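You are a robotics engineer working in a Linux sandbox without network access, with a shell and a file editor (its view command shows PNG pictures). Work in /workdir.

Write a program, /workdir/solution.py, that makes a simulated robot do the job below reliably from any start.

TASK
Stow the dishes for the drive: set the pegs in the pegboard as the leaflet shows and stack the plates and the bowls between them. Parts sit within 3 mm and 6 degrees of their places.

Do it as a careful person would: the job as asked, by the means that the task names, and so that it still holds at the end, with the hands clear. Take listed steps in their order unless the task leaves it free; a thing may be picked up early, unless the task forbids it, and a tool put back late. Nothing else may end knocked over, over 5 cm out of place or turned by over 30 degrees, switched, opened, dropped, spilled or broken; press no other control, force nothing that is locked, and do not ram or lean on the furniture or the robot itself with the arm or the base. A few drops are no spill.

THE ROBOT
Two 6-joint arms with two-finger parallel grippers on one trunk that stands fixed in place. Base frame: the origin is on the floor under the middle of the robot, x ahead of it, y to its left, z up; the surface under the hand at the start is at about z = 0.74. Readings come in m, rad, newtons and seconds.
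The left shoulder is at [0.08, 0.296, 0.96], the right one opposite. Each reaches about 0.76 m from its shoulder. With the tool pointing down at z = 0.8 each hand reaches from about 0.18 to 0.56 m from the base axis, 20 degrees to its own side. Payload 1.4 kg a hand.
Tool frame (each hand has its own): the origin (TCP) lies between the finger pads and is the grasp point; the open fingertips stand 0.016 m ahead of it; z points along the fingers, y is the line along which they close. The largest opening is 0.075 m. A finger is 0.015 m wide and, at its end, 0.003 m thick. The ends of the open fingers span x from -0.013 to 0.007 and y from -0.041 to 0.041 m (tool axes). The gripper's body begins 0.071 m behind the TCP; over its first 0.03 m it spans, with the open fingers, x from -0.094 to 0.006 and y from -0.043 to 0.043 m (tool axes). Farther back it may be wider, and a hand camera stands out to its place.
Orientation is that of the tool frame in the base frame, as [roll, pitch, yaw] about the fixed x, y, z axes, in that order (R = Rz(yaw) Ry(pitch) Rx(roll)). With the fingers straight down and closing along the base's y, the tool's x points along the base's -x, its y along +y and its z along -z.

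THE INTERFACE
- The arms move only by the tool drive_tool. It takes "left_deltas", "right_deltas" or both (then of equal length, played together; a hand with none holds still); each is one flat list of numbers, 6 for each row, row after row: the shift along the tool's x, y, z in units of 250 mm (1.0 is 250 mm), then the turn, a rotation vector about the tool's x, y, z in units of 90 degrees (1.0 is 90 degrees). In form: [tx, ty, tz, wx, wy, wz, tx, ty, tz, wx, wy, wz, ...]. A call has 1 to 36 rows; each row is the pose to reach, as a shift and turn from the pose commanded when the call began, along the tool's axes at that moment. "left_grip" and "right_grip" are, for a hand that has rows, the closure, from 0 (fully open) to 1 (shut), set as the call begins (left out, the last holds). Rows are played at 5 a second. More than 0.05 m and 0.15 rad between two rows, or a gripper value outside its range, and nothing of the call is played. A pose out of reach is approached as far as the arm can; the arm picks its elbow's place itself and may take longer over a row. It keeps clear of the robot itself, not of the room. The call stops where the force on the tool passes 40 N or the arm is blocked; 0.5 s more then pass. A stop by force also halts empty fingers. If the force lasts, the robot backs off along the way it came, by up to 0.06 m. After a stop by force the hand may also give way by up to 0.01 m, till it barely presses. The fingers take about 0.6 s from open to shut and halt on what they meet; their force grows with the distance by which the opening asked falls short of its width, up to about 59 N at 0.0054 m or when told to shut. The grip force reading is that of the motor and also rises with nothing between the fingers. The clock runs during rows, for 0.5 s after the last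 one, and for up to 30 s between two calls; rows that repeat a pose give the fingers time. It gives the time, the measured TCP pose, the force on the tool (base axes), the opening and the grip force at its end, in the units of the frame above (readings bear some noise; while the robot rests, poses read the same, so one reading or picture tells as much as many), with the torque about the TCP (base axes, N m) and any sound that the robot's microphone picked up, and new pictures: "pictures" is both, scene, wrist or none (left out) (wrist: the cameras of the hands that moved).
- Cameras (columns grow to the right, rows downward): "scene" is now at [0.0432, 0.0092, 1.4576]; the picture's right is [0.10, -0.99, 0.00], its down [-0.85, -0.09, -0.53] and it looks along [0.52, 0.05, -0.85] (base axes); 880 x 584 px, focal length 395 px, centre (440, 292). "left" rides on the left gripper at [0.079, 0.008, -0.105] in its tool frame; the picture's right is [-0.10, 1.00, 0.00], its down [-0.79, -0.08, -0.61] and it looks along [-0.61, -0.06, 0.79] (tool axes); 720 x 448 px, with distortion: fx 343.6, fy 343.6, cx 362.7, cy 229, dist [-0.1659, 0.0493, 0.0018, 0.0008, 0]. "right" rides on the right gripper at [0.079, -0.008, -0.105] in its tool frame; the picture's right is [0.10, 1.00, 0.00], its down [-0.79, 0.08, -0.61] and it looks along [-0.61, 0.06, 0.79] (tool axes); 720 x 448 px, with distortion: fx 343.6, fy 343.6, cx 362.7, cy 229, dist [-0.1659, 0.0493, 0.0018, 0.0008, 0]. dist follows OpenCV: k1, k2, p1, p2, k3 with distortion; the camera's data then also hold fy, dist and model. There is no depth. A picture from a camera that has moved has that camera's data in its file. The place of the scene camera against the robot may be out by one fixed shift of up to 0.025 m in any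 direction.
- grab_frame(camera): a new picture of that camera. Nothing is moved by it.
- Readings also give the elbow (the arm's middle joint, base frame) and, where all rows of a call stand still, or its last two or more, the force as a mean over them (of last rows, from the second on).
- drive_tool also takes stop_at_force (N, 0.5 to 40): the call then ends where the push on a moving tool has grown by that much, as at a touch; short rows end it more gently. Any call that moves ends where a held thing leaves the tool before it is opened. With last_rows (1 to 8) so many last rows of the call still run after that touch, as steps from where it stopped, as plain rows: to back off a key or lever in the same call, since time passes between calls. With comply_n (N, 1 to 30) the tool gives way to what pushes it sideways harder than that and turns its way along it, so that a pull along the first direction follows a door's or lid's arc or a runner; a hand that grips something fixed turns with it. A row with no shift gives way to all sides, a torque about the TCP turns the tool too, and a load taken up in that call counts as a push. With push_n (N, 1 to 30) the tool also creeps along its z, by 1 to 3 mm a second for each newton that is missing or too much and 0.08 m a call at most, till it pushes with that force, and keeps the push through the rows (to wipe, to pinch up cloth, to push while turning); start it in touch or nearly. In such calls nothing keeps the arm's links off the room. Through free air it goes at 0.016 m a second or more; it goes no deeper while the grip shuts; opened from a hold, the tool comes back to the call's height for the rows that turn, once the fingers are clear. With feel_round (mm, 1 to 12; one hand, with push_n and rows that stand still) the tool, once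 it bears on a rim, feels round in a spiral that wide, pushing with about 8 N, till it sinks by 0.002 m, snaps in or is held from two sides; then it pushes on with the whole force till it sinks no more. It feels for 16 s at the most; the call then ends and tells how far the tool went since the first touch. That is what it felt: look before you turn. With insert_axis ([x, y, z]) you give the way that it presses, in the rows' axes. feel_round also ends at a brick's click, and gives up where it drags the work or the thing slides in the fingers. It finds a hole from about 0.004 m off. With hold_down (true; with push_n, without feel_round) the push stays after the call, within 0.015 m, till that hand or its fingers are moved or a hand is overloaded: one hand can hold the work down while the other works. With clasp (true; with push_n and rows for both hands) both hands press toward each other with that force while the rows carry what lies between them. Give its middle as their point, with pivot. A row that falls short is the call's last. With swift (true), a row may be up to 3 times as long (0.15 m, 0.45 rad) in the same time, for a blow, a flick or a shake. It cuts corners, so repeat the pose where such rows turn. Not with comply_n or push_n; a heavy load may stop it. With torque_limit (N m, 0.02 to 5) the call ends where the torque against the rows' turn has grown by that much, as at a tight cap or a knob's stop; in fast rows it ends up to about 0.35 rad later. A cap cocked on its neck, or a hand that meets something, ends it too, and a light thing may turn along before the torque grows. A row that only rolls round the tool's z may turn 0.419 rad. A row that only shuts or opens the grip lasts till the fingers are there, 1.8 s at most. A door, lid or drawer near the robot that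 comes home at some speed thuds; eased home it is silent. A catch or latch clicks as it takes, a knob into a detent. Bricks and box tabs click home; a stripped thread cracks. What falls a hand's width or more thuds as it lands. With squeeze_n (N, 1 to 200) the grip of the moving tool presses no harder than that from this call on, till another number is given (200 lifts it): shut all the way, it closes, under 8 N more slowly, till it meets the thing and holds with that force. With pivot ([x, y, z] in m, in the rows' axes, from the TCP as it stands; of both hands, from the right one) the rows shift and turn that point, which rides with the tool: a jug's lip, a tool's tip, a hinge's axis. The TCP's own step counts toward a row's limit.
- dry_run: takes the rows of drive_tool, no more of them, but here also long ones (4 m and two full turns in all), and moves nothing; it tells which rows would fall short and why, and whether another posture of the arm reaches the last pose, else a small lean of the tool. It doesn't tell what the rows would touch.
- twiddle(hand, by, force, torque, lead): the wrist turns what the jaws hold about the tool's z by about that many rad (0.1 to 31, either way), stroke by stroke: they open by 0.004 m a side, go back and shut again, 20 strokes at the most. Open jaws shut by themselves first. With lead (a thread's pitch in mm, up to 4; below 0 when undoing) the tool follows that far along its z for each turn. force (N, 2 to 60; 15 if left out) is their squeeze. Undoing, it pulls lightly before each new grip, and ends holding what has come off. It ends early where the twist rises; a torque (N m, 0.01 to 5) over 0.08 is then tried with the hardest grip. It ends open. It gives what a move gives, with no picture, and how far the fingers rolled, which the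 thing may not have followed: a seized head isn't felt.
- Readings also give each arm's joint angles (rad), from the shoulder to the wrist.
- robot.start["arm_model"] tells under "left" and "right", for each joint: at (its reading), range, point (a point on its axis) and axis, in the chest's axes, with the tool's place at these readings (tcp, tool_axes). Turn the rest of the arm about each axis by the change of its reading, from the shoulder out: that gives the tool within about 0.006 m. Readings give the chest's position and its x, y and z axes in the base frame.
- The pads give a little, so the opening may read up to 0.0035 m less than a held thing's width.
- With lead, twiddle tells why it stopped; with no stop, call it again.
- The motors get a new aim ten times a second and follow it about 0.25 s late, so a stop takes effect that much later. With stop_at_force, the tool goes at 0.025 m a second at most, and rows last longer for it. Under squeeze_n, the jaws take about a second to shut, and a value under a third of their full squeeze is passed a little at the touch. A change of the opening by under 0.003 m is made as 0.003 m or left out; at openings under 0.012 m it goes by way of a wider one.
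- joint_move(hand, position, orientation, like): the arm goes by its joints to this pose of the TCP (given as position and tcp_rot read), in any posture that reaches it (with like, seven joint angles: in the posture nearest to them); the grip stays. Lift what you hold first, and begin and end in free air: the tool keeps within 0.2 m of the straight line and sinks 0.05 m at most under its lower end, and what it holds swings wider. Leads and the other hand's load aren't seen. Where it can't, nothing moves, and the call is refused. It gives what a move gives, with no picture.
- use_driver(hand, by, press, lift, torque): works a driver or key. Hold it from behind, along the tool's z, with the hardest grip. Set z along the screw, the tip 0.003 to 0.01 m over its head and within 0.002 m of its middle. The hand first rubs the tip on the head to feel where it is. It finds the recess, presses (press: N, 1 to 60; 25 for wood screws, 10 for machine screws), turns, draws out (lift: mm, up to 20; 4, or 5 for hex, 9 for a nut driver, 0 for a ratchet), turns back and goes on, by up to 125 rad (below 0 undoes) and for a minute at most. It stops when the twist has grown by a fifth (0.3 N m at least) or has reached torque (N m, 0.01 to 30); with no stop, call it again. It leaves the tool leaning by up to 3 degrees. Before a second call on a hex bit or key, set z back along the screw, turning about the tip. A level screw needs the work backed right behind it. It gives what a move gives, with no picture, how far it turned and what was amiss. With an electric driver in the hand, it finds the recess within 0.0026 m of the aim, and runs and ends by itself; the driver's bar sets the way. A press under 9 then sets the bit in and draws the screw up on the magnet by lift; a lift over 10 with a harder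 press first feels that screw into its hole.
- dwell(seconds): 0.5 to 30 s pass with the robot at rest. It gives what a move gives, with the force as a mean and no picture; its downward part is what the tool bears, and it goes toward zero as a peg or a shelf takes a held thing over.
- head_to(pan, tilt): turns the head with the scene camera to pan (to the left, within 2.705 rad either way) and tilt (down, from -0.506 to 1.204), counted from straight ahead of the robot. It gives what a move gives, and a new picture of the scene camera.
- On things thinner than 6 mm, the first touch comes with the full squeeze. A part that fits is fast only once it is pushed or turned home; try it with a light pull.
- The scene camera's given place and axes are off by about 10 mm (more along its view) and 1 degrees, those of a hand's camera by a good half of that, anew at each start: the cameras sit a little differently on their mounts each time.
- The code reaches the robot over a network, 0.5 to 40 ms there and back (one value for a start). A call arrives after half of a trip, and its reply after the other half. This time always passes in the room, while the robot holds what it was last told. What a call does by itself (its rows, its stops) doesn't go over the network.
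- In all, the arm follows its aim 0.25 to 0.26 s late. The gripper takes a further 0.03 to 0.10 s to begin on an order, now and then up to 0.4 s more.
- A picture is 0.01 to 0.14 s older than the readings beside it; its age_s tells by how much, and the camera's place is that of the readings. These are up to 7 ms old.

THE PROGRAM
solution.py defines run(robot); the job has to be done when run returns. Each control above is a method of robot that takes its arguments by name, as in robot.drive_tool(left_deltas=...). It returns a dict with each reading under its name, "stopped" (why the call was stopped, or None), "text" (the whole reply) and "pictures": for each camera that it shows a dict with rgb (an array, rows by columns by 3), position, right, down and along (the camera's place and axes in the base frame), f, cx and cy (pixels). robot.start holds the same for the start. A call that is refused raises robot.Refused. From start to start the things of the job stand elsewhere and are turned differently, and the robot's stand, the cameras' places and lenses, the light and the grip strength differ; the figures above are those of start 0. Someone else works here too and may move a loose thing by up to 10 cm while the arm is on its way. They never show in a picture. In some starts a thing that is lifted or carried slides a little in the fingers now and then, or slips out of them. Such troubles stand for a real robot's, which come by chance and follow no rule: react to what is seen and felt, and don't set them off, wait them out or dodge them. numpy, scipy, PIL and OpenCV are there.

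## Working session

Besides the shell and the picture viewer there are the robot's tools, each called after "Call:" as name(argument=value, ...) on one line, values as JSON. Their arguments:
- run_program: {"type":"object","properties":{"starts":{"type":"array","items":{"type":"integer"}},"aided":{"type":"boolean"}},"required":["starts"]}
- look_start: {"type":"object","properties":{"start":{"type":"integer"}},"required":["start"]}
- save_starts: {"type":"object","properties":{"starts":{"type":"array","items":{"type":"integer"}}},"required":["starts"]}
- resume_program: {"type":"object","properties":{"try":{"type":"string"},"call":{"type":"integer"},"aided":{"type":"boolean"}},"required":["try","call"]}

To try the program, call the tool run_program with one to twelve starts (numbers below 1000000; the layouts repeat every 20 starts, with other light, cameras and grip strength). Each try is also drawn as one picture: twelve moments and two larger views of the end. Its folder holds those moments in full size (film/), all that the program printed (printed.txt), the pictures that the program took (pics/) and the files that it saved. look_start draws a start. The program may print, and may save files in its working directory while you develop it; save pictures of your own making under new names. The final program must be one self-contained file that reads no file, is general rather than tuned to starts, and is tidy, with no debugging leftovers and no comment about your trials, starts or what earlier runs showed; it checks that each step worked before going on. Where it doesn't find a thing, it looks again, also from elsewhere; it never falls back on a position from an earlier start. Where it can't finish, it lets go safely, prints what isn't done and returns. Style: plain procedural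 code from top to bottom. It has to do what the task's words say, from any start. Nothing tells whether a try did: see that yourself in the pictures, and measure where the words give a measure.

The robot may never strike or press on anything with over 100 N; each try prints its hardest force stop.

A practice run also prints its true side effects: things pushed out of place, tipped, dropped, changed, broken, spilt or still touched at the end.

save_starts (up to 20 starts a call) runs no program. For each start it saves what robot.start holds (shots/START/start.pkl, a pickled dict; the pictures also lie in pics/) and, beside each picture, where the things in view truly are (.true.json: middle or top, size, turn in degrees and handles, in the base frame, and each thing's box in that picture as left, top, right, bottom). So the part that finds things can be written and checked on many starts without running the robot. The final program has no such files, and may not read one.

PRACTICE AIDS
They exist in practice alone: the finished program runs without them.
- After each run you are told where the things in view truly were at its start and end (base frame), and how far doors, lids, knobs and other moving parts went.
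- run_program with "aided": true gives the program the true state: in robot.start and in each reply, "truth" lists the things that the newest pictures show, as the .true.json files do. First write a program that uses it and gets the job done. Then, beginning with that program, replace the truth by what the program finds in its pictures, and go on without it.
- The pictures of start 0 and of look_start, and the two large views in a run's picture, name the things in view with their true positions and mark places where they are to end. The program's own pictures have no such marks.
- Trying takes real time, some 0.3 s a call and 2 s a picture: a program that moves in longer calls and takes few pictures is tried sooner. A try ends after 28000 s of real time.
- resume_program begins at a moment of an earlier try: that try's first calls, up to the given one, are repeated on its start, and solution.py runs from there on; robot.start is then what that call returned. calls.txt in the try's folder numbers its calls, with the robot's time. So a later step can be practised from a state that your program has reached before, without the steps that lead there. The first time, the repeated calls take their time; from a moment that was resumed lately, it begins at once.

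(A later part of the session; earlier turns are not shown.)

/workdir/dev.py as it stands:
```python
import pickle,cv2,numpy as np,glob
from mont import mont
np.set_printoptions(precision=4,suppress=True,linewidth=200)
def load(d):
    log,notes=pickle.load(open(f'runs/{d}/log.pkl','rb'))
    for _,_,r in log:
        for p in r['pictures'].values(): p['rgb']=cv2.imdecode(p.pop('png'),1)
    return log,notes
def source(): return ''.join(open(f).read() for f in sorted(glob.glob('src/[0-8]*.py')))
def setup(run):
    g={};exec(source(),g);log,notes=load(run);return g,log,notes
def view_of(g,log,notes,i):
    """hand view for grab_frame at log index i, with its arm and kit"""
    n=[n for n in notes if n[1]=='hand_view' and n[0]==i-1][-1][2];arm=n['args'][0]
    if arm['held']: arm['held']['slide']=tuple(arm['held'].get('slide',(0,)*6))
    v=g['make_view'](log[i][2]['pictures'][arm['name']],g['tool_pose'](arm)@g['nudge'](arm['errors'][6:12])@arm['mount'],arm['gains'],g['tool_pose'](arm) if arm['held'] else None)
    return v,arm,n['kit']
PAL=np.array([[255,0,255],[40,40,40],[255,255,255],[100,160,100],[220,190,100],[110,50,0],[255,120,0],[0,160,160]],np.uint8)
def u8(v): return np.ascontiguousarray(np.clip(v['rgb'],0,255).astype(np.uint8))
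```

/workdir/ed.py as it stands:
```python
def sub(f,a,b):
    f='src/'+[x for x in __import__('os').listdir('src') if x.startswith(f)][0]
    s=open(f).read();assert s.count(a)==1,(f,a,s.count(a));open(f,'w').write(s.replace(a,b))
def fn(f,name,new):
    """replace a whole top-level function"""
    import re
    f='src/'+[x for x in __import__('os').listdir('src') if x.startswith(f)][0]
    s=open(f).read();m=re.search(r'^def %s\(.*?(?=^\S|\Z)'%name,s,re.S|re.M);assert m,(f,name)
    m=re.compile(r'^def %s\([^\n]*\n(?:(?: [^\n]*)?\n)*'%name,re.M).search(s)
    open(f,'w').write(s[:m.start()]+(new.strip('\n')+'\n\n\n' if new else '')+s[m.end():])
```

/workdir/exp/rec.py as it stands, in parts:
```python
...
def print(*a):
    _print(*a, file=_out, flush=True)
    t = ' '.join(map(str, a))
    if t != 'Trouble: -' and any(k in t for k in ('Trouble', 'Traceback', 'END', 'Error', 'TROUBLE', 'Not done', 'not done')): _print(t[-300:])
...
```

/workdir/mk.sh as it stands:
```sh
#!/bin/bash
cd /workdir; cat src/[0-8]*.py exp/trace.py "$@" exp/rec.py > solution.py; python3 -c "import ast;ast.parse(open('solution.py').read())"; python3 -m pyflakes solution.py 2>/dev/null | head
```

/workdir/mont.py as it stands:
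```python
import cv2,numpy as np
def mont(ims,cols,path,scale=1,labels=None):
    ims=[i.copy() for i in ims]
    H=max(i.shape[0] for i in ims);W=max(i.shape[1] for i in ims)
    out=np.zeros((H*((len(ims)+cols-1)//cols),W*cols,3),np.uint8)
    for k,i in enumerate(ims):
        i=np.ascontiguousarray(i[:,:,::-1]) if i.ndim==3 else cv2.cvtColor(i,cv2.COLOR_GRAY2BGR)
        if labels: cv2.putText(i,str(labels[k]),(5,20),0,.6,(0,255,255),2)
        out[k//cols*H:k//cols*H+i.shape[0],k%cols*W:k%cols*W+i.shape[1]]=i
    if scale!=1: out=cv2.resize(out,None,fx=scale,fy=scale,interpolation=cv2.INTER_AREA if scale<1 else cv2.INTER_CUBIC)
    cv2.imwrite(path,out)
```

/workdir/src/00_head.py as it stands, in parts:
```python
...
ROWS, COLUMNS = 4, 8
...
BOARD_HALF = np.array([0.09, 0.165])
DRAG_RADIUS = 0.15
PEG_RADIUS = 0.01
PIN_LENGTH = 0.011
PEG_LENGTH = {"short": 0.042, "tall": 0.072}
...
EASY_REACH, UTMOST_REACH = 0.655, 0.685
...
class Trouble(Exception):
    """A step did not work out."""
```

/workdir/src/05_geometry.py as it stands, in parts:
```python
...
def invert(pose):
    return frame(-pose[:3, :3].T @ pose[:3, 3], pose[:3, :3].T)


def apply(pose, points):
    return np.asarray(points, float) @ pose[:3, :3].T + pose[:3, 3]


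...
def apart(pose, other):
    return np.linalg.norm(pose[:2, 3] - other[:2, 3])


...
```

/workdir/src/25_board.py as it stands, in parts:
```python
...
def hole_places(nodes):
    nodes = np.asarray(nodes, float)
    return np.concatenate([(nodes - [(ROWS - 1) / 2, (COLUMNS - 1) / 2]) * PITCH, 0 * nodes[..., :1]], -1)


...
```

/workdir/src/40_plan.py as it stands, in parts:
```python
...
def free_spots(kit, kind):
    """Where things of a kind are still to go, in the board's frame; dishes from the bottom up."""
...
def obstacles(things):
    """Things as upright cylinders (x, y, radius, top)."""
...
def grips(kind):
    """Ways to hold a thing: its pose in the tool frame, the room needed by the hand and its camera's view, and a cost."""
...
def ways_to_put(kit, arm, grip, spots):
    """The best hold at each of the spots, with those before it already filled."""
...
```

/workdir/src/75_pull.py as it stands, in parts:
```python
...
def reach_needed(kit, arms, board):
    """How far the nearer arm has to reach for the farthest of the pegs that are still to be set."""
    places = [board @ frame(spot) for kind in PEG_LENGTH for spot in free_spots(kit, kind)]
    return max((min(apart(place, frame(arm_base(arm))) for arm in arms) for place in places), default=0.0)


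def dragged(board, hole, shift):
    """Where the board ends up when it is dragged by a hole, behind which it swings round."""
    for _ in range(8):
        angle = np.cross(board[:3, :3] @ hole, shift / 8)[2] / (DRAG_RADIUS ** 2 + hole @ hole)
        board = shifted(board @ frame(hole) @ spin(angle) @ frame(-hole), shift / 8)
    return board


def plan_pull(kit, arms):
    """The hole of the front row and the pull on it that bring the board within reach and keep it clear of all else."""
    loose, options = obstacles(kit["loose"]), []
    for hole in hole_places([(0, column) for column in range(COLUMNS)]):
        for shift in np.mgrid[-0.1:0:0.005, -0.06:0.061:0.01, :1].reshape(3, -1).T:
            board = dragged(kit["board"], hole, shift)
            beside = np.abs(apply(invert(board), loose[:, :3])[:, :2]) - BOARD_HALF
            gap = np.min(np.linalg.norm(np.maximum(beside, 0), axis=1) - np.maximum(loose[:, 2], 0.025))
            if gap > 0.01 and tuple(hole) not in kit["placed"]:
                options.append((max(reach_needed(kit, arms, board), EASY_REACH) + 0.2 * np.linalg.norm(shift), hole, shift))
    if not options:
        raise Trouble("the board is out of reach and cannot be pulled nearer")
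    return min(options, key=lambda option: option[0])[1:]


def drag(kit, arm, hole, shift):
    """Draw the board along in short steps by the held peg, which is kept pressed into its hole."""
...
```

View /workdir/runs/030_start110/film.png

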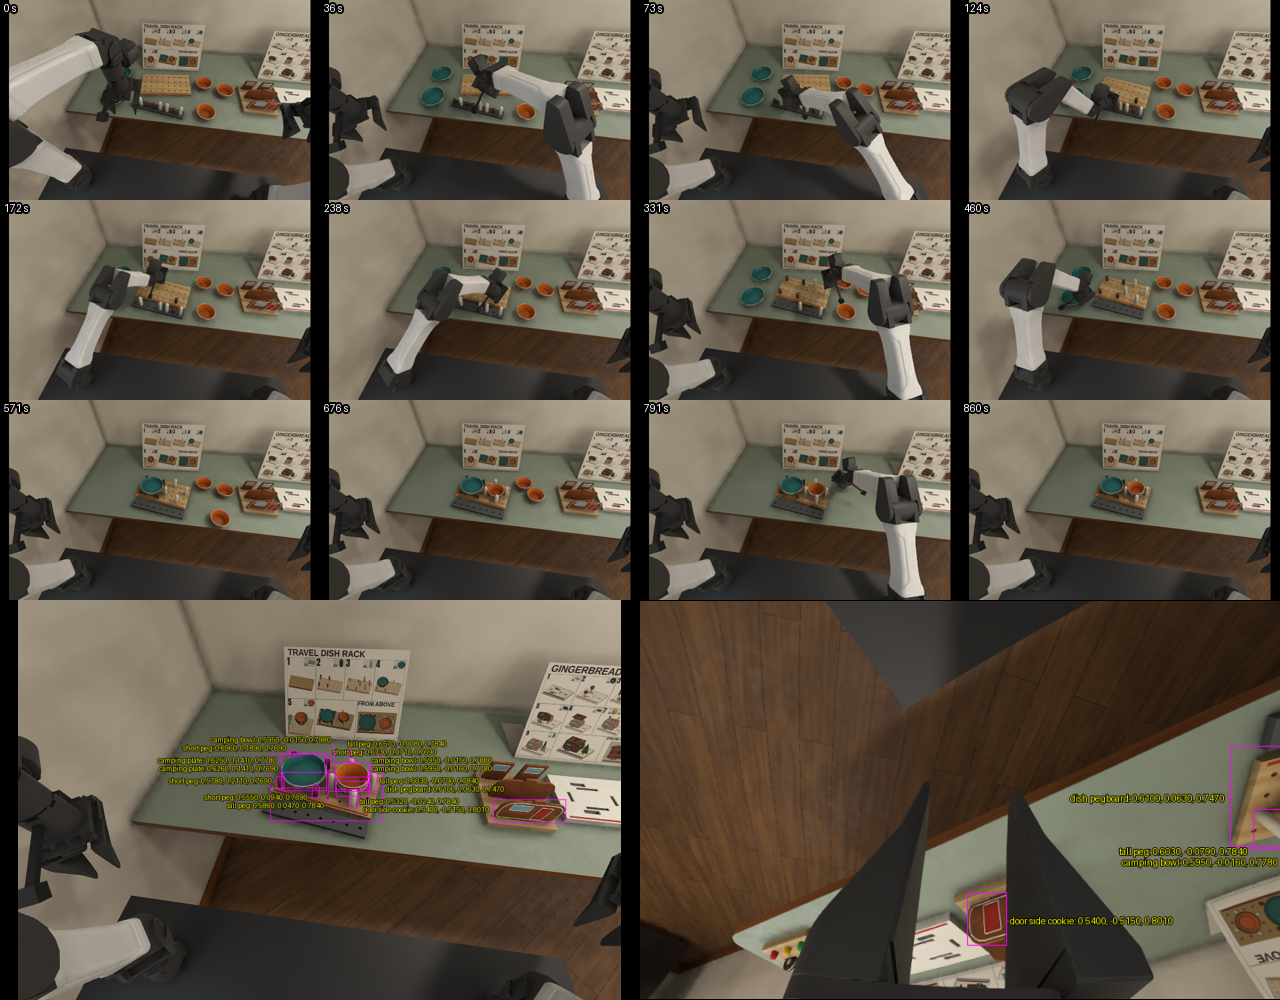

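```bash
cd /workdir && cat > tmp/x.py <<'E'
from ed import *
fn('75','plan_pull','''def plan_pull(kit, arms):
    """The hole of the front row and the pull on it that bring the board within reach, clear of all else and near its old place."""
    loose, options = obstacles(kit["loose"]), []
    for hole in hole_places([(0, column) for column in range(COLUMNS)]):
        for shift in np.mgrid[-0.1:0:0.0025, -0.06:0.061:0.01, :1].reshape(3, -1).T:
            board = dragged(kit["board"], hole, shift)
            beside = np.abs(apply(invert(board), loose[:, :3])[:, :2]) - BOARD_HALF
            gap = np.min(np.linalg.norm(np.maximum(beside, 0), axis=1) - np.maximum(loose[:, 2], 0.025))
            if gap > 0.01 and tuple(hole) not in kit["placed"]:
                reach = max(reach_needed(kit, arms, board), EASY_REACH)
                cost = reach > UTMOST_REACH, apart(board, kit["board"]) > SMALL_SHIFT, reach + 0.2 * np.linalg.norm(shift)
                options.append((cost, hole, shift))
    if not options:
        raise Trouble("the board is out of reach and cannot be pulled nearer")
    return min(options, key=lambda option: option[0])[1:]
''')
sub('00','DRAG_RADIUS = 0.15\n','DRAG_RADIUS = 0.15\nSMALL_SHIFT = 0.047\n')
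E
cp src/75_pull.py old/75_pull_v6.py; PYTHONPATH=.:$PYTHONPATH python3 tmp/x.py; ./mk.sh; cat > tmp/pl2.py <<'E'
from dev import *
import time
g={};exec(source(),g);globals().update(g)
log,notes=pickle.load(open('runs/030_start110/log.pkl','rb'))
k=[k for i,t,k in notes if t=='take'][0];kit,arms=k['kit'],k['arms']
t=time.time();hole,shift=plan_pull(kit,arms);print(hole,shift,time.time()-t)
b=dragged(kit['board'],hole,shift);print(apart(b,kit['board']),reach_needed(kit,arms,b));kit['board']=b
for kind in ('short','tall'):
  for spot in free_spots(kit,kind):
    print(kind,np.round(spot,2),[[round(ways_to_put(kit,a,g,[spot])[0][0]+g['cost'],1) for g in grips(kind)[6:]] for a in arms])
E
PYTHONPATH=.:$PYTHONPATH python3 tmp/pl2.py | sed 's/np.float64//g'
```

```text
[-0.06 -0.1   0.  ] [-0.0625  0.      0.    ] 2.1281578540802
0.046074976140128024 0.6832778635091055
short [0.06 0.14 0.  ] [[(inf), (14.4), (8.5), (5.4), (4.5)], [(inf), (inf), (inf), (inf), (inf)]]
short [0.06 0.02 0.  ] [[(inf), (inf), (inf), (11.6), (8.2)], [(inf), (inf), (inf), (inf), (inf)]]
short [-0.06  0.14  0.  ] [[(1.1), (2.0), (3.0), (5.8), (7.9)], [(inf), (inf), (inf), (inf), (inf)]]
short [-0.06  0.02  0.  ] [[(0.8), (1.5), (5.5), (6.0), (7.4)], [(10.7), (6.6), (5.2), (4.1), (4.9)]]
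tall [ 0.06 -0.06  0.  ] [[(inf), (inf), (inf), (inf), (17.0)], [(inf), (inf), (inf), (12.4), (8.6)]]
tall [ 0.02 -0.14  0.  ] [[(inf), (inf), (inf), (inf), (17.2)], [(6.9), (3.1), (2.2), (3.1), (4.4)]]
tall [-0.02 -0.02  0.  ] [[(9.3), (4.5), (2.6), (4.2), (5.4)], [(inf), (8.0), (4.8), (3.5), (4.3)]]
tall [-0.06 -0.1   0.  ] [[(9.5), (5.3), (3.1), (5.3), (7.7)], [(0.8), (1.4), (2.1), (3.0), (4.1)]]
```

```bash
cd /workdir && sed -i 's/reach + 0.2 \* np.linalg.norm(shift)/reach + 0.05 * np.linalg.norm(shift)/' src/75_pull.py && ./mk.sh && PYTHONPATH=.:$PYTHONPATH python3 tmp/pl2.py | sed 's/np.float64//g' | head -7
```

```text
[-0.06 -0.14  0.  ] [-0.0875  0.03    0.    ] 2.116881847381592
0.04695031050054359 0.679632283969614
short [0.06 0.14 0.  ] [[(inf), (inf), (13.0), (8.3), (6.0)], [(inf), (inf), (inf), (inf), (inf)]]
short [0.06 0.02 0.  ] [[(inf), (inf), (15.9), (10.4), (7.3)], [(inf), (inf), (inf), (inf), (inf)]]
short [-0.06  0.14  0.  ] [[(0.8), (1.5), (2.2), (3.2), (4.3)], [(inf), (inf), (inf), (inf), (inf)]]
short [-0.06  0.02  0.  ] [[(0.9), (3.6), (5.0), (5.9), (7.4)], [(inf), (11.9), (9.3), (6.4), (5.5)]]
tall [ 0.06 -0.06  0.  ] [[(inf), (inf), (inf), (16.8), (11.7)], [(inf), (inf), (inf), (11.2), (7.7)]]
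```

Call:
run_program(starts=[112,113,114,115,116,117,118,119,130,150,170,190], aided=true)

```text
start 112: the program ran to its end; ended at 847 s after 654 calls; force stops 0; side effects: none; picture: runs/031_start112/film.png
truly, at the start (base frame, m): dish pegboard middle [0.588, -0.045, 0.747], turned -85.0 degrees; short peg middle [0.345, 0.087, 0.771], turned -90.0 degrees; short peg middle [0.344, 0.007, 0.771], turned -90.0 degrees; short peg middle [0.344, -0.033, 0.771], turned -90.0 degrees; short peg middle [0.343, -0.153, 0.771], turned -90.0 degrees; tall peg middle [0.345, 0.047, 0.786], turned -90.0 degrees; tall peg middle [0.344, -0.073, 0.786], turned -90.0 degrees; tall peg middle [0.343, -0.113, 0.786], turned -90.0 degrees; tall peg middle [0.343, -0.193, 0.786], turned -90.0 degrees; camping plate middle [0.407, 0.259, 0.755], turned -71.0 degrees; camping plate middle [0.623, 0.262, 0.755], turned 1.0 degrees; camping bowl middle [0.404, -0.285, 0.764], turned -92.0 degrees; camping bowl middle [0.385, -0.43, 0.764], turned -66.0 degrees; camping bowl middle [0.598, -0.306, 0.764], turned -71.0 degrees; peg holder middle [0.344, -0.053, 0.748], turned -90.0 degrees
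truly, at the end (base frame, m): dish pegboard middle [0.589, -0.044, 0.747], turned -85.0 degrees; short peg middle [0.636, 0.1, 0.769], turned -76.0 degrees; short peg middle [0.647, -0.019, 0.769], turned -121.0 degrees; short peg middle [0.516, 0.09, 0.769], turned -67.0 degrees; short peg middle [0.527, -0.03, 0.769], turned -109.0 degrees; tall peg middle [0.654, -0.099, 0.784], turned -120.0 degrees; tall peg middle [0.538, -0.149, 0.784], turned -119.0 degrees; tall peg middle [0.57, -0.066, 0.784], turned -111.0 degrees; tall peg middle [0.622, -0.182, 0.784], turned -119.0 degrees; camping plate middle [0.582, 0.036, 0.769], turned -94.0 degrees; camping plate middle [0.581, 0.035, 0.778], turned -31.0 degrees; camping bowl middle [0.598, -0.123, 0.778], turned -76.0 degrees; camping bowl middle [0.597, -0.124, 0.798], turned -23.0 degrees; camping bowl middle [0.597, -0.123, 0.788], turned -59.0 degrees; door side cookie middle [0.44, -0.615, 0.801], turned -90.0 degrees; window side cookie middle [0.515, -0.615, 0.801], turned 90.0 degrees
Not done: a bowl does not sit well
END t=846 real=1515

start 113: the program ran to its end; ended at 563 s after 403 calls; force stops 0; side effects: none; picture: runs/031_start113/film.png
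truly, at the start (base frame, m): dish pegboard middle [0.468, 0.076, 0.747], turned -91.0 degrees; short peg middle [0.333, 0.193, 0.771], turned -90.0 degrees; short peg middle [0.333, 0.113, 0.771], turned -90.0 degrees; short peg middle [0.333, 0.073, 0.771], turned -90.0 degrees; short peg middle [0.333, -0.047, 0.771], turned -90.0 degrees; tall peg middle [0.333, 0.153, 0.786], turned -90.0 degrees; tall peg middle [0.333, 0.033, 0.786], turned -90.0 degrees; tall peg middle [0.333, -0.007, 0.786], turned -90.0 degrees; tall peg middle [0.333, -0.087, 0.786], turned -90.0 degrees; camping plate middle [0.318, 0.371, 0.755], turned -98.0 degrees; camping plate middle [0.506, 0.366, 0.755], turned -98.0 degrees; camping bowl middle [0.338, -0.183, 0.764], turned -83.0 degrees; camping bowl middle [0.39, -0.332, 0.764], turned 34.0 degrees; camping bowl middle [0.556, -0.208, 0.764], turned -75.0 degrees; peg holder middle [0.333, 0.053, 0.748], turned -90.0 degrees; leaflet middle [0.743, 0.153, 0.873], turned -87.0 degrees
truly, at the end (base frame, m): dish pegboard middle [0.468, 0.076, 0.747], turned -91.0 degrees; short peg middle [0.529, 0.095, 0.769], turned -74.0 degrees; short peg middle [0.409, 0.097, 0.769], turned -74.0 degrees; short peg middle [0.531, 0.215, 0.769], turned -47.0 degrees; short peg middle [0.411, 0.218, 0.769], turned -47.0 degrees; tall peg middle [0.448, 0.056, 0.784], turned -110.0 degrees; tall peg middle [0.527, 0.015, 0.784], turned -74.0 degrees; tall peg middle [0.406, -0.023, 0.784], turned -92.0 degrees; tall peg middle [0.485, -0.064, 0.784], turned -92.0 degrees; camping plate middle [0.47, 0.156, 0.778], turned 178.0 degrees; camping plate middle [0.471, 0.156, 0.769], turned -136.0 degrees; camping bowl middle [0.466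, -0.004, 0.778], turned -75.0 degrees; camping bowl middle [0.466, -0.005, 0.788], turned 67.0 degrees; camping bowl middle [0.467, -0.006, 0.798], turned -49.0 degrees; door side cookie middle [0.34, -0.515, 0.801], turned -90.0 degrees; window side cookie middle [0.415, -0.515, 0.801], turned 90.0 degrees
END t=563 real=1063

start 114: the program ran to its end; ended at 646 s after 500 calls; force stops 0; side effects: none; picture: runs/031_start114/film.png
truly, at the start (base frame, m): dish pegboard middle [0.568, 0.118, 0.747], turned -91.0 degrees; short peg middle [0.358, 0.25, 0.771], turned -83.0 degrees; short peg middle [0.368, 0.171, 0.771], turned -83.0 degrees; short peg middle [0.373, 0.131, 0.771], turned -83.0 degrees; short peg middle [0.387, 0.012, 0.771], turned -83.0 degrees; tall peg middle [0.363, 0.21, 0.786], turned -83.0 degrees; tall peg middle [0.377, 0.091, 0.786], turned -83.0 degrees; tall peg middle [0.382, 0.051, 0.786], turned -83.0 degrees; tall peg middle [0.392, -0.028, 0.786], turned -83.0 degrees; camping plate middle [0.422, 0.456, 0.755], turned -105.0 degrees; camping plate middle [0.6, 0.395, 0.755], turned -90.0 degrees; camping bowl middle [0.393, -0.126, 0.764], turned -84.0 degrees; camping bowl middle [0.46, -0.272, 0.764], turned 144.0 degrees; camping bowl middle [0.648, -0.14, 0.764], turned -118.0 degrees; door side cookie middle [0.44, -0.465, 0.801], turned -90.0 degrees; peg holder middle [0.375, 0.111, 0.748], turned -83.0 degrees
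truly, at the end (base frame, m): dish pegboard middle [0.568, 0.118, 0.747], turned -92.0 degrees; short peg middle [0.629, 0.136, 0.769], turned -68.0 degrees; short peg middle [0.509, 0.139, 0.769], turned -59.0 degrees; short peg middle [0.632, 0.256, 0.769], turned -42.0 degrees; short peg middle [0.512, 0.259, 0.769], turned -84.0 degrees; tall peg middle [0.548, 0.099, 0.784], turned -74.0 degrees; tall peg middle [0.627, 0.056, 0.784], turned -66.0 degrees; tall peg middle [0.506, 0.019, 0.784], turned -77.0 degrees; tall peg middle [0.584, -0.023, 0.784], turned -69.0 degrees; camping plate middle [0.57, 0.197, 0.778], turned -163.0 degrees; camping plate middle [0.571, 0.198, 0.769], turned -110.0 degrees; camping bowl middle [0.567, 0.039, 0.778], turned -87.0 degrees; camping bowl middle [0.567, 0.039, 0.798], turned 170.0 degrees; camping bowl middle [0.567, 0.038, 0.788], turned -102.0 degrees; door side cookie middle [0.44, -0.465, 0.801], turned -90.0 degrees; window side cookie middle [0.515, -0.465, 0.801], turned 90.0 degrees
END t=646 real=1139

start 115: the program ran to its end; ended at 655 s after 492 calls; force stops 0; side effects: none; picture: runs/031_start115/film.png
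truly, at the start (base frame, m): dish pegboard middle [0.475, 0.01, 0.747], turned -88.0 degrees; short peg middle [0.33, 0.139, 0.771], turned -93.0 degrees; short peg middle [0.325, 0.059, 0.771], turned -93.0 degrees; short peg middle [0.323, 0.02, 0.771], turned -93.0 degrees; short peg middle [0.317, -0.1, 0.771], turned -93.0 degrees; tall peg middle [0.327, 0.099, 0.786], turned -93.0 degrees; tall peg middle [0.321, -0.02, 0.786], turned -93.0 degrees; tall peg middle [0.319, -0.06, 0.786], turned -93.0 degrees; tall peg middle [0.314, -0.14, 0.786], turned -93.0 degrees; camping plate middle [0.371, 0.332, 0.755], turned -76.0 degrees; camping plate middle [0.597, 0.275, 0.755], turned -89.0 degrees; camping bowl middle [0.42, -0.251, 0.764], turned -93.0 degrees; camping bowl middle [0.369, -0.387, 0.764], turned 111.0 degrees; camping bowl middle [0.545, -0.235, 0.764], turned -90.0 degrees; peg holder middle [0.322, 0.0, 0.748], turned -93.0 degrees
truly, at the end (base frame, m): dish pegboard middle [0.475, 0.01, 0.747], turned -88.0 degrees; short peg middle [0.535, 0.031, 0.769], turned -74.0 degrees; short peg middle [0.532, 0.151, 0.769], turned -55.0 degrees; short peg middle [0.412, 0.148, 0.769], turned -66.0 degrees; short peg middle [0.415, 0.028, 0.769], turned -82.0 degrees; tall peg middle [0.456, -0.011, 0.784], turned -109.0 degrees; tall peg middle [0.499, -0.13, 0.784], turned -118.0 degrees; tall peg middle [0.537, -0.049, 0.784], turned -109.0 degrees; tall peg middle [0.418, -0.092, 0.784], turned -100.0 degrees; camping plate middle [0.473, 0.09, 0.778], turned -138.0 degrees; camping plate middle [0.474, 0.09, 0.769], turned -123.0 degrees; camping bowl middle [0.478, -0.071, 0.788], turned -82.0 degrees; camping bowl middle [0.477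, -0.07, 0.778], turned 150.0 degrees; camping bowl middle [0.478, -0.07, 0.798], turned -69.0 degrees; door side cookie middle [0.39, -0.565, 0.801], turned -90.0 degrees; window side cookie middle [0.465, -0.565, 0.801], turned 90.0 degrees
END t=655 real=1178

start 116: the program ran to its end; ended at 645 s after 483 calls; force stops 0; side effects: none; picture: runs/031_start116/film.png
truly, at the start (base frame, m): dish pegboard middle [0.534, -0.043, 0.747], turned -86.0 degrees; short peg middle [0.386, 0.083, 0.771], turned -93.0 degrees; short peg middle [0.382, 0.003, 0.771], turned -93.0 degrees; short peg middle [0.381, -0.037, 0.771], turned -93.0 degrees; short peg middle [0.375, -0.156, 0.771], turned -93.0 degrees; tall peg middle [0.384, 0.043, 0.786], turned -93.0 degrees; tall peg middle [0.379, -0.077, 0.786], turned -93.0 degrees; tall peg middle [0.377, -0.116, 0.786], turned -93.0 degrees; tall peg middle [0.373, -0.196, 0.786], turned -93.0 degrees; camping plate middle [0.402, 0.269, 0.755], turned -86.0 degrees; camping plate middle [0.599, 0.227, 0.755], turned 85.0 degrees; camping bowl middle [0.41, -0.289, 0.764], turned -91.0 degrees; camping bowl middle [0.504, -0.429, 0.764], turned 38.0 degrees; camping bowl middle [0.602, -0.286, 0.764], turned -92.0 degrees; peg holder middle [0.38, -0.057, 0.748], turned -93.0 degrees
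truly, at the end (base frame, m): dish pegboard middle [0.535, -0.043, 0.747], turned -86.0 degrees; short peg middle [0.593, -0.019, 0.769], turned -90.0 degrees; short peg middle [0.464, 0.092, 0.769], turned -73.0 degrees; short peg middle [0.584, 0.101, 0.769], turned -62.0 degrees; short peg middle [0.473, -0.028, 0.769], turned -53.0 degrees; tall peg middle [0.482, -0.147, 0.784], turned -116.0 degrees; tall peg middle [0.564, -0.181, 0.784], turned -117.0 degrees; tall peg middle [0.599, -0.099, 0.784], turned -107.0 degrees; tall peg middle [0.516, -0.065, 0.784], turned -80.0 degrees; camping plate middle [0.53, 0.037, 0.769], turned -102.0 degrees; camping plate middle [0.529, 0.037, 0.778], turned 60.0 degrees; camping bowl middle [0.541, -0.122, 0.798], turned -76.0 degrees; camping bowl middle [0.542, -0.122, 0.788], turned 72.0 degrees; camping bowl middle [0.541, -0.122, 0.778], turned -82.0 degrees; door side cookie middle [0.44, -0.615, 0.801], turned -90.0 degrees; window side cookie middle [0.515, -0.615, 0.801], turned 90.0 degrees
END t=645 real=1167

start 117: the program ran to its end; ended at 612 s after 441 calls; force stops 0; side effects: none; picture: runs/031_start117/film.png
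truly, at the start (base frame, m): dish pegboard middle [0.52, 0.116, 0.747], turned -99.0 degrees; short peg middle [0.31, 0.235, 0.771], turned -81.0 degrees; short peg middle [0.322, 0.156, 0.771], turned -81.0 degrees; short peg middle [0.328, 0.116, 0.771], turned -81.0 degrees; short peg middle [0.346, -0.002, 0.771], turned -81.0 degrees; tall peg middle [0.316, 0.195, 0.786], turned -81.0 degrees; tall peg middle [0.334, 0.077, 0.786], turned -81.0 degrees; tall peg middle [0.34, 0.037, 0.786], turned -81.0 degrees; tall peg middle [0.352, -0.042, 0.786], turned -81.0 degrees; camping plate middle [0.35, 0.415, 0.755], turned -93.0 degrees; camping plate middle [0.552, 0.433, 0.755], turned -92.0 degrees; camping bowl middle [0.378, -0.139, 0.764], turned -87.0 degrees; camping bowl middle [0.547, -0.282, 0.764], turned -169.0 degrees; camping bowl middle [0.572, -0.134, 0.764], turned -82.0 degrees; door side cookie middle [0.39, -0.465, 0.801], turned -90.0 degrees; peg holder middle [0.331, 0.097, 0.748], turned -81.0 degrees
truly, at the end (base frame, m): dish pegboard middle [0.52, 0.116, 0.747], turned -99.0 degrees; short peg middle [0.482, 0.264, 0.769], turned -145.0 degrees; short peg middle [0.464, 0.145, 0.769], turned -64.0 degrees; short peg middle [0.582, 0.127, 0.769], turned -55.0 degrees; short peg middle [0.601, 0.246, 0.769], turned -46.0 degrees; tall peg middle [0.498, 0.1, 0.784], turned -75.0 degrees; tall peg middle [0.446, 0.027, 0.784], turned -82.0 degrees; tall peg middle [0.519, -0.025, 0.784], turned -109.0 degrees; tall peg middle [0.57, 0.048, 0.784], turned -64.0 degrees; camping plate middle [0.532, 0.196, 0.769], turned -156.0 degrees; camping plate middle [0.533, 0.195, 0.778], turned -155.0 degrees; camping bowl middle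 [0.508, 0.037, 0.778], turned -41.0 degrees; camping bowl middle [0.508, 0.037, 0.798], turned -136.0 degrees; camping bowl middle [0.507, 0.037, 0.788], turned -65.0 degrees; door side cookie middle [0.39, -0.465, 0.801], turned -90.0 degrees; window side cookie middle [0.465, -0.465, 0.801], turned 90.0 degrees
END t=612 real=1061

start 118: the program ran to its end; ended at 696 s after 544 calls; force stops 0; side effects: none; picture: runs/031_start118/film.png
truly, at the start (base frame, m): dish pegboard middle [0.456, 0.173, 0.747], turned -80.0 degrees; short peg middle [0.246, 0.32, 0.771], turned -86.0 degrees; short peg middle [0.252, 0.24, 0.771], turned -86.0 degrees; short peg middle [0.254, 0.2, 0.771], turned -86.0 degrees; short peg middle [0.263, 0.08, 0.771], turned -86.0 degrees; tall peg middle [0.249, 0.28, 0.786], turned -86.0 degrees; tall peg middle [0.257, 0.16, 0.786], turned -86.0 degrees; tall peg middle [0.26, 0.12, 0.786], turned -86.0 degrees; tall peg middle [0.265, 0.04, 0.786], turned -86.0 degrees; camping plate middle [0.318, 0.495, 0.755], turned -94.0 degrees; camping plate middle [0.503, 0.493, 0.755], turned -93.0 degrees; camping bowl middle [0.291, -0.075, 0.764], turned -86.0 degrees; camping bowl middle [0.326, -0.229, 0.764], turned 43.0 degrees; camping bowl middle [0.497, -0.088, 0.764], turned -87.0 degrees; peg holder middle [0.256, 0.18, 0.748], turned -86.0 degrees
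truly, at the end (base frame, m): dish pegboard middle [0.456, 0.174, 0.747], turned -80.0 degrees; short peg middle [0.371, 0.301, 0.769], turned -139.0 degrees; short peg middle [0.393, 0.183, 0.769], turned -59.0 degrees; short peg middle [0.49, 0.322, 0.769], turned -139.0 degrees; short peg middle [0.511, 0.204, 0.769], turned 31.0 degrees; tall peg middle [0.525, 0.125, 0.784], turned -34.0 degrees; tall peg middle [0.439, 0.15, 0.784], turned -75.0 degrees; tall peg middle [0.414, 0.064, 0.784], turned -73.0 degrees; tall peg middle [0.5, 0.04, 0.784], turned -50.0 degrees; camping plate middle [0.441, 0.252, 0.778], turned -154.0 degrees; camping plate middle [0.441, 0.252, 0.769], turned -139.0 degrees; camping bowl middle [0.468, 0.096, 0.778], turned -65.0 degrees; camping bowl middle [0.47, 0.095, 0.798], turned 59.0 degrees; camping bowl middle [0.469, 0.096, 0.788], turned -87.0 degrees; door side cookie middle [0.34, -0.415, 0.801], turned -90.0 degrees; window side cookie middle [0.415, -0.415, 0.801], turned 90.0 degrees
END t=696 real=1366

start 119: the program ran to its end; ended at 652 s after 475 calls; force stops 0; side effects: none; picture: runs/031_start119/film.png
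truly, at the start (base frame, m): dish pegboard middle [0.621, 0.085, 0.747], turned -95.0 degrees; short peg middle [0.402, 0.233, 0.771], turned -80.0 degrees; short peg middle [0.416, 0.154, 0.771], turned -80.0 degrees; short peg middle [0.423, 0.115, 0.771], turned -80.0 degrees; short peg middle [0.444, -0.003, 0.771], turned -80.0 degrees; tall peg middle [0.409, 0.194, 0.786], turned -80.0 degrees; tall peg middle [0.43, 0.075, 0.786], turned -80.0 degrees; tall peg middle [0.437, 0.036, 0.786], turned -80.0 degrees; tall peg middle [0.451, -0.043, 0.786], turned -80.0 degrees; camping plate middle [0.457, 0.358, 0.755], turned -82.0 degrees; camping plate middle [0.643, 0.361, 0.755], turned -78.0 degrees; camping bowl middle [0.503, -0.189, 0.764], turned 165.0 degrees; camping bowl middle [0.557, -0.34, 0.764], turned -161.0 degrees; camping bowl middle [0.663, -0.193, 0.764], turned -65.0 degrees; door side cookie middle [0.49, -0.515, 0.801], turned -90.0 degrees; peg holder middle [0.427, 0.095, 0.748], turned -80.0 degrees
truly, at the end (base frame, m): dish pegboard middle [0.621, 0.085, 0.747], turned -95.0 degrees; short peg middle [0.683, 0.099, 0.769], turned -84.0 degrees; short peg middle [0.574, 0.229, 0.769], turned -93.0 degrees; short peg middle [0.694, 0.219, 0.769], turned -76.0 degrees; short peg middle [0.563, 0.11, 0.769], turned -112.0 degrees; tall peg middle [0.676, 0.019, 0.784], turned -85.0 degrees; tall peg middle [0.553, -0.009, 0.784], turned -85.0 degrees; tall peg middle [0.629, -0.057, 0.784], turned -102.0 degrees; tall peg middle [0.6, 0.066, 0.784], turned -49.0 degrees; camping plate middle [0.629, 0.164, 0.769], turned -123.0 degrees; camping plate middle [0.629, 0.165, 0.778], turned -111.0 degrees; camping bowl middle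 [0.613, 0.005, 0.778], turned 161.0 degrees; camping bowl middle [0.614, 0.006, 0.798], turned -124.0 degrees; camping bowl middle [0.613, 0.006, 0.788], turned -61.0 degrees; door side cookie middle [0.49, -0.515, 0.801], turned -90.0 degrees; window side cookie middle [0.565, -0.515, 0.801], turned 90.0 degrees
END t=652 real=1131

start 130: the program ran to its end; ended at 751 s after 552 calls; force stops 0; side effects: none; picture: runs/031_start130/film.png
truly, at the start (base frame, m): dish pegboard middle [0.676, 0.056, 0.747], turned -84.0 degrees; short peg middle [0.495, 0.224, 0.771], turned -99.0 degrees; short peg middle [0.483, 0.145, 0.771], turned -99.0 degrees; short peg middle [0.477, 0.105, 0.771], turned -99.0 degrees; short peg middle [0.458, -0.013, 0.771], turned -99.0 degrees; tall peg middle [0.489, 0.185, 0.786], turned -99.0 degrees; tall peg middle [0.471, 0.066, 0.786], turned -99.0 degrees; tall peg middle [0.464, 0.026, 0.786], turned -99.0 degrees; tall peg middle [0.452, -0.053, 0.786], turned -99.0 degrees; camping plate middle [0.521, 0.377, 0.755], turned -80.0 degrees; camping plate middle [0.727, 0.383, 0.755], turned -95.0 degrees; camping bowl middle [0.471, -0.194, 0.764], turned -81.0 degrees; camping bowl middle [0.649, -0.322, 0.764], turned -93.0 degrees; camping bowl middle [0.692, -0.193, 0.764], turned -86.0 degrees; door side cookie middle [0.54, -0.515, 0.801], turned -90.0 degrees; window side cookie middle [0.615, -0.515, 0.801], turned 90.0 degrees
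truly, at the end (base frame, m): dish pegboard middle [0.627, 0.058, 0.747], turned -98.0 degrees; short peg middle [0.707, 0.188, 0.769], turned -99.0 degrees; short peg middle [0.69, 0.069, 0.769], turned -129.0 degrees; short peg middle [0.571, 0.086, 0.769], turned -72.0 degrees; short peg middle [0.588, 0.205, 0.769], turned -98.0 degrees; tall peg middle [0.678, -0.01, 0.784], turned -116.0 degrees; tall peg middle [0.604, 0.041, 0.784], turned -98.0 degrees; tall peg middle [0.627, -0.084, 0.784], turned -117.0 degrees; tall peg middle [0.553, -0.033, 0.784], turned -107.0 degrees; camping plate middle [0.639, 0.136, 0.769], turned -126.0 degrees; camping plate middle [0.639, 0.137, 0.778], turned -161.0 degrees; camping bowl middle [0.615, -0.021, 0.778], turned -80.0 degrees; camping bowl middle [0.615, -0.022, 0.788], turned -61.0 degrees; camping bowl middle [0.616, -0.023, 0.798], turned -81.0 degrees; door side cookie middle [0.54, -0.515, 0.801], turned -90.0 degrees
END t=750 real=1283

start 150: the program ran to its end; ended at 726 s after 524 calls; force stops 0; side effects: none; picture: runs/031_start150/film.png
truly, at the start (base frame, m): dish pegboard middle [0.676, 0.056, 0.747], turned -84.0 degrees; short peg middle [0.495, 0.224, 0.771], turned -99.0 degrees; short peg middle [0.483, 0.145, 0.771], turned -99.0 degrees; short peg middle [0.477, 0.105, 0.771], turned -99.0 degrees; short peg middle [0.458, -0.013, 0.771], turned -99.0 degrees; tall peg middle [0.489, 0.185, 0.786], turned -99.0 degrees; tall peg middle [0.471, 0.066, 0.786], turned -99.0 degrees; tall peg middle [0.464, 0.026, 0.786], turned -99.0 degrees; tall peg middle [0.452, -0.053, 0.786], turned -99.0 degrees; camping plate middle [0.521, 0.377, 0.755],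 turned -80.0 degrees; camping plate middle [0.727, 0.383, 0.755], turned -95.0 degrees; camping bowl middle [0.471, -0.194, 0.764], turned -81.0 degrees; camping bowl middle [0.649, -0.322, 0.764], turned -93.0 degrees; camping bowl middle [0.692, -0.193, 0.764], turned -86.0 degrees; peg holder middle [0.474, 0.086, 0.748], turned -99.0 degrees; door side cookie middle [0.54, -0.515, 0.801], turned -90.0 degrees
truly, at the end (base frame, m): dish pegboard middle [0.628, 0.057, 0.747], turned -98.0 degrees; short peg middle [0.707, 0.188, 0.769], turned -98.0 degrees; short peg middle [0.69, 0.069, 0.769], turned -127.0 degrees; short peg middle [0.571, 0.086, 0.769], turned -71.0 degrees; short peg middle [0.587, 0.204, 0.769], turned -97.0 degrees; tall peg middle [0.679, -0.01, 0.784], turned -115.0 degrees; tall peg middle [0.605, 0.04, 0.784], turned -97.0 degrees; tall peg middle [0.554, -0.034, 0.784], turned -107.0 degrees; tall peg middle [0.628, -0.084, 0.784], turned -116.0 degrees; camping plate middle [0.639, 0.137, 0.769], turned -124.0 degrees; camping plate middle [0.639, 0.138, 0.778], turned -159.0 degrees; camping bowl middle [0.617, -0.021, 0.778], turned -88.0 degrees; camping bowl middle [0.616, -0.022, 0.788], turned -59.0 degrees; camping bowl middle [0.617, -0.021, 0.798], turned -80.0 degrees; door side cookie middle [0.54, -0.515, 0.801], turned -90.0 degrees
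END t=726 real=1286

start 170: the program ran to its end; ended at 854 s after 646 calls; force stops 0; side effects: none; picture: runs/031_start170/film.png
truly, at the start (base frame, m): dish pegboard middle [0.676, 0.056, 0.747], turned -84.0 degrees; short peg middle [0.495, 0.224, 0.771], turned -99.0 degrees; short peg middle [0.483, 0.145, 0.771], turned -99.0 degrees; short peg middle [0.477, 0.105, 0.771], turned -99.0 degrees; short peg middle [0.458, -0.013, 0.771], turned -99.0 degrees; tall peg middle [0.489, 0.185, 0.786], turned -99.0 degrees; tall peg middle [0.471, 0.066, 0.786], turned -99.0 degrees; tall peg middle [0.464, 0.026, 0.786], turned -99.0 degrees; tall peg middle [0.452, -0.053, 0.786], turned -99.0 degrees; camping plate middle [0.521, 0.377, 0.755], turned -80.0 degrees; camping plate middle [0.727, 0.383, 0.755], turned -95.0 degrees; camping bowl middle [0.471, -0.194, 0.764], turned -81.0 degrees; camping bowl middle [0.649, -0.322, 0.764], turned -93.0 degrees; camping bowl middle [0.692, -0.193, 0.764], turned -86.0 degrees; peg holder middle [0.474, 0.086, 0.748], turned -99.0 degrees; door side cookie middle [0.54, -0.515, 0.801], turned -90.0 degrees
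truly, at the end (base frame, m): dish pegboard middle [0.629, 0.057, 0.747], turned -98.0 degrees; short peg middle [0.691, 0.068, 0.769], turned -105.0 degrees; short peg middle [0.707, 0.188, 0.769], turned -120.0 degrees; short peg middle [0.572, 0.085, 0.769], turned -73.0 degrees; short peg middle [0.588, 0.204, 0.769], turned -99.0 degrees; tall peg middle [0.68, -0.011, 0.784], turned -116.0 degrees; tall peg middle [0.606, 0.04, 0.784], turned -98.0 degrees; tall peg middle [0.629, -0.085, 0.784], turned -116.0 degrees; tall peg middle [0.556, -0.034, 0.784], turned -108.0 degrees; camping plate middle [0.641, 0.136, 0.769], turned -126.0 degrees; camping plate middle [0.64, 0.137, 0.778], turned -159.0 degrees; camping bowl middle [0.618, -0.022, 0.778], turned -79.0 degrees; camping bowl middle [0.618, -0.023, 0.788], turned -62.0 degrees; camping bowl middle [0.618, -0.022, 0.798], turned -85.0 degrees; door side cookie middle [0.54, -0.515, 0.801], turned -90.0 degrees
END t=854 real=1561

start 190: the program ran to its end; ended at 1071 s after 727 calls; force stops 0; side effects: db tall0 on the floor; picture: runs/031_start190/film.png
truly, at the start (base frame, m): dish pegboard middle [0.676, 0.056, 0.747], turned -84.0 degrees; short peg middle [0.495, 0.224, 0.771], turned -99.0 degrees; short peg middle [0.483, 0.145, 0.771], turned -99.0 degrees; short peg middle [0.477, 0.105, 0.771], turned -99.0 degrees; short peg middle [0.458, -0.013, 0.771], turned -99.0 degrees; tall peg middle [0.489, 0.185, 0.786], turned -99.0 degrees; tall peg middle [0.471, 0.066, 0.786], turned -99.0 degrees; tall peg middle [0.464, 0.026, 0.786], turned -99.0 degrees; tall peg middle [0.452, -0.053, 0.786], turned -99.0 degrees; camping plate middle [0.521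, 0.377, 0.755], turned -80.0 degrees; camping plate middle [0.727, 0.383, 0.755], turned -95.0 degrees; camping bowl middle [0.471, -0.194, 0.764], turned -81.0 degrees; camping bowl middle [0.649, -0.322, 0.764], turned -93.0 degrees; camping bowl middle [0.692, -0.193, 0.764], turned -86.0 degrees; door side cookie middle [0.54, -0.515, 0.801], turned -90.0 degrees; window side cookie middle [0.615, -0.515, 0.801], turned 90.0 degrees
truly, at the end (base frame, m): dish pegboard middle [0.614, 0.062, 0.747], turned -98.0 degrees; short peg middle [0.693, 0.192, 0.769], turned -92.0 degrees; short peg middle [0.557, 0.09, 0.769], turned -137.0 degrees; short peg middle [0.676, 0.073, 0.769], turned -87.0 degrees; short peg middle [0.574, 0.209, 0.769], turned -116.0 degrees; tall peg middle [-0.289, 0.127, 0.01], turned -126.0 degrees; tall peg middle [0.47, 0.064, 0.786], turned -100.0 degrees; tall peg middle [0.464, 0.024, 0.786], turned -99.0 degrees; tall peg middle [0.449, -0.054, 0.786], turned -100.0 degrees; camping plate middle [0.521, 0.377, 0.755], turned -80.0 degrees; camping plate middle [0.727, 0.383, 0.755], turned -95.0 degrees; camping bowl middle [0.471, -0.194, 0.764], turned -81.0 degrees; camping bowl middle [0.649, -0.322, 0.764], turned -93.0 degrees; camping bowl middle [0.692, -0.193, 0.764], turned -86.0 degrees; door side cookie middle [0.54, -0.515, 0.801], turned -90.0 degrees
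Trouble: the left arm was held up (stopped in row 33 (left hand): the arm was blocked; the commanded pose is now the measured one)
Trouble: the short peg is not seen in the hand
Trouble: the short peg is not seen in the hand
Trouble: the short peg is not seen in the hand
Trouble: the short peg is not seen in the hand
Trouble: the short peg is not seen in the hand
Trouble: the short peg is not seen in the hand
Trouble: the tall peg could not be lined up
Trouble: the tall peg could not be lined up
Trouble: the tall peg could not be lined up
Trouble: the tall peg could not be lined up
Trouble: the tall peg could not be lined up
Not done: 4 x tall peg not placed
Not done: 2 x plate not placed
Not done: 3 x bowl not placed
END t=1071 real=1784
```

```bash
cd /workdir && python3 ev.py 031; grep -v "find_board\|refit" runs/031_start190/trace.txt | head -75 | cut -c1-200
```

```text
031_start112 pegs 8 max 0.7 z [769, 784] | 0.8@15 0.6@24 (-0.0,0.2) | 2.3@24 1.4@34 1.0@44 (1.4,0.6)
031_start113 pegs 8 max 0.7 z [769, 784] | 1.1@15 0.2@24 (0.6,-0.1) | 0.6@24 1.3@34 2.2@44 (-0.3,-1.1)
031_start114 pegs 8 max 0.9 z [769, 784] | 0.7@15 0.7@24 (0.0,-0.1) | 1.6@24 0.8@34 1.6@44 (0.7,1.1)
031_start115 pegs 8 max 0.1 z [769, 784] | 0.7@15 0.7@24 (0.0,0.5) | 0.7@24 0.7@34 0.7@44 (0.2,0.1)
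031_start116 pegs 8 max 0.7 z [769, 784] | 1.5@15 0.6@24 (1.0,0.4) | 1.3@24 2.0@34 1.3@44 (1.1,1.0)
031_start117 pegs 8 max 0.6 z [769, 784] | 0.6@15 0.9@24 (0.1,-0.0) | 0.4@24 1.2@34 0.4@44 (-0.4,-0.5)
031_start118 pegs 8 max 0.6 z [769, 784] | 0.5@15 0.5@24 (-0.3,-0.3) | 1.9@24 1.2@34 0.4@44 (-0.4,0.8)
031_start119 pegs 8 max 0.8 z [769, 784] | 0.4@15 0.9@24 (0.4,0.4) | 1.4@24 1.8@34 1.3@44 (-1.1,0.8)
031_start130 pegs 8 max 0.7 z [769, 784] | 1.0@15 0.2@24 (0.3,-0.4) | 0.9@24 1.0@34 1.6@44 (-0.3,-0.7)
031_start150 pegs 8 max 0.7 z [769, 784] | 0.5@15 1.4@24 (0.3,0.9) | 1.0@24 0.6@34 1.0@44 (-0.0,0.5)
031_start170 pegs 8 max 0.6 z [769, 784] | 1.5@15 1.0@24 (0.9,0.5) | 0.4@24 0.7@34 0.4@44 (0.2,0.1)
031_start190 pegs 8 max 765.7 z [10, 769, 786] | 239.0@1 257.9@1 (-92.5,206.5) | 216.2@10 355.1@10 261.0@10 (181.5,-185.9)
0    make_arm None
0    make_arm None
0 draw_back 
2 first_look None
3    first_look ([668.8, 41.8, 754.0], 5.9, array([0.9884, 1.0069, 1.0931]))
13    calibrate ('left', [-0.6, -8.1, 1.5, -19.8, -20.1, 93.9, 1.3, 7.0, -0.6, -0.2, -7.8, -5.5, -2.1, 0.6, -5.2, -11.2, -6.7, -1.1], array([0.8981, 0.8982, 0.9598]))
24    calibrate ('right', [-8.1, 1.7, -6.8, 10.4, 25.4, -4.7, 7.9, 3.7, -11.3, -7.6, 4.1, 1.9, 0.1, -2.2, 10.8, -8.8, -4.6, -0.1], array([1.0208, 1.0661, 1.1691]))
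26    find_things 4
26    find_things 8
26    find_things 2
26    find_things 3
26    survey [('s', [450.3, -25.6, 756.1], 0.1), ('s', [476.4, 132.4, 756.0], 0.0), ('s', [489.1, 211.6, 756.1], 0.0), ('s', [469.8, 92.7, 756.0], 0.0), ('t', [463.9, 53.4, 755.9], 0.1), ('t', [444.3,
26    plan_pull ([-60.0, -140.0, 0.0], [-85.0, 20.0, 0.0], [622.8, 43.3], -10.4)
26    plan ('right', 4.0, [476.4, 132.4, 756.0], [623.6, -103.7, 754.0], -45.0)
29    find_things [([1.7, 0.4, 0.6], 0.1)]
30 settle ([0.7, -1.5], -0.8)
31    settle ([0.5, -1.1], -1.3)
33    set_fingers (18.9, 56.1)
37    sight ('thing', [7.5, -0.8, 15.1], 'axis', [-0.9, -0.6], 'hold', [17.4, -0.2, 29.1], 0.44)
37 settle ([-3.2, 1.6], -7.1)
40    settle ([-1.0, 1.6], -2.0)
40 settle ([-0.9, 1.6], -10.0)
43    settle ([-0.1, 0.4], -9.5)
44    sight ('thing', [2.7, 1.2, 9.5], 'axis', [0.4, -0.9], 'hold', [17.5, -0.1, 29.0], 0.44)
46    lower (745.8, 'off', 0.8, [623.0, -104.3, 746.6])
46 settle ([2.0, 1.1], -6.8)
47    settle ([-0.0, 0.2], -2.0)
48    track_board ([0.1, -0.3, -0.9], [-0.0, 0.1, 0.1])
48    sight ('thing', [0.8, 0.4, -0.4], 'axis', [1.0, -0.6], 'hold', [17.4, -0.1, 29.1], 0.46)
48 drag [615.9, -105.0, 785.6]
50    track_board ([-1.8, 0.6, 0.7], [-0.0, 0.2, 0.3])
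50    sight ('thing', [2.1, 0.3, -0.9], 'axis', [0.4, -0.8], 'hold', [17.4, -0.1, 29.1], 0.47)
52    track_board ([-1.5, -0.1, 0.2], [-0.1, 0.1, 0.3])
52    sight ('thing', [2.9, 0.8, -1.2], 'axis', [0.2, -0.7], 'hold', [17.3, -0.1, 29.2], 0.47)
54    track_board ([-1.1, 0.2, -0.2], [0.0, 0.1, 0.3])
54    sight ('thing', [3.3, 1.1, -1.5], 'axis', [0.4, -0.7], 'hold', [17.3, -0.1, 29.3], 0.46)
56    track_board ([0.6, 1.1, -0.4], [-0.0, -0.0, 0.2])
56    sight ('thing', [2.3, 0.3, -1.1], 'axis', [0.5, -0.6], 'hold', [17.3, -0.1, 29.3], 0.46)
58    track_board ([0.7, 1.4, -0.2], [0.0, 0.0, 0.1])
58    sight ('thing', [1.3, -1.0, -0.7], 'axis', [0.3, -0.8], 'hold', [17.4, -0.1, 28.9], 0.42)
58    drag [532.4, -85.8, 785.9]
58 let_go [540.5, -84.7, 753.1]
60    set_fingers (30.7, 0.1)
63    find_things 4
63    find_things 8
63    find_things 2
63    find_things 3
63    survey [('s', [450.2, -25.9, 756.2], 0.0), ('s', [469.6, 92.5, 756.0], 0.0), ('s', [488.9, 211.2, 756.2], 0.0), ('s', [540.8, -87.8, 755.9], 0.0), ('t', [463.8, 53.2, 755.8], 0.2), ('t', [444.3,
63 transfer ======== short t=111 real=211
63    plan ('left', 5.6, [488.9, 211.2, 756.2], [701.0, 172.9, 754.0], -55.0)
66    find_things [([-1.7, -1.6, -2.2], 0.2), ([-0.4, -2.3, 2.0], 0.0)]
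67 settle ([-0.6, -2.4], -0.3)
68    settle ([-0.3, -1.0], -0.5)
70    set_fingers (18.9, 56.1)
74    track_board ([0.1, -3.4, -0.4], [0.0, 0.2, 0.5])
74    sight ('thing', [3.5, 6.7, 15.5], 'axis', [-1.0, -0.0], 'hold', [19.0, -0.2, 24.6], 0.32)
74 settle ([-0.2, -6.9], -7.4)
75    settle ([-0.1, -0.8], 1.2)
75 settle ([0.0, -0.8], -6.8)
78    settle ([-0.1, -0.1], -7.0)
79    track_board ([0.8, 0.0, 0.3], [0.2, 0.0, 0.5])
79    sight ('thing', [2.8, -0.4, 6.4], 'axis', [-0.8, 1.2], 'hold', [18.8, -0.1, 24.8], 0.32)
79 settle ([-0.9, 0.7], -6.3)
82    settle ([-0.2, -0.4], -5.0)
83    track_board ([0.3, 1.0, -0.1], [0.1, 0.0, 0.3])
83    sight ('thing', [2.1, -0.7, 5.0], 'axis', [-0.5, 1.2], 'hold', [18.8, -0.1, 24.8], 0.32)
83 settle ([-0.5, 1.0], -5.0)
87    settle ([0.5, 0.6], -3.7)
88    track_board ([-0.2, -0.8, 0.3], [-0.0, -0.0, 0.0])
88    sight ('thing', [1.3, 0.2, 3.5], 'axis', [0.1, 1.1], 'hold', [18.6, -0.2, 25.1], 0.33)
89    lower (746.4, 'off', 3.5, [698.9, 171.5, 749.9])
89 settle ([3.2, -0.5], -9.5)
90    settle ([0.4, 0.0], -2.9)
91    track_board ([-0.1, -0.2, -0.5], [0.0, 0.1, 0.0])
91    sight ('thing', [0.2, 0.2, 0.2], 'axis', [0.2, 1.1], 'hold', [19.0, -0.1, 24.7], 0.32)
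```

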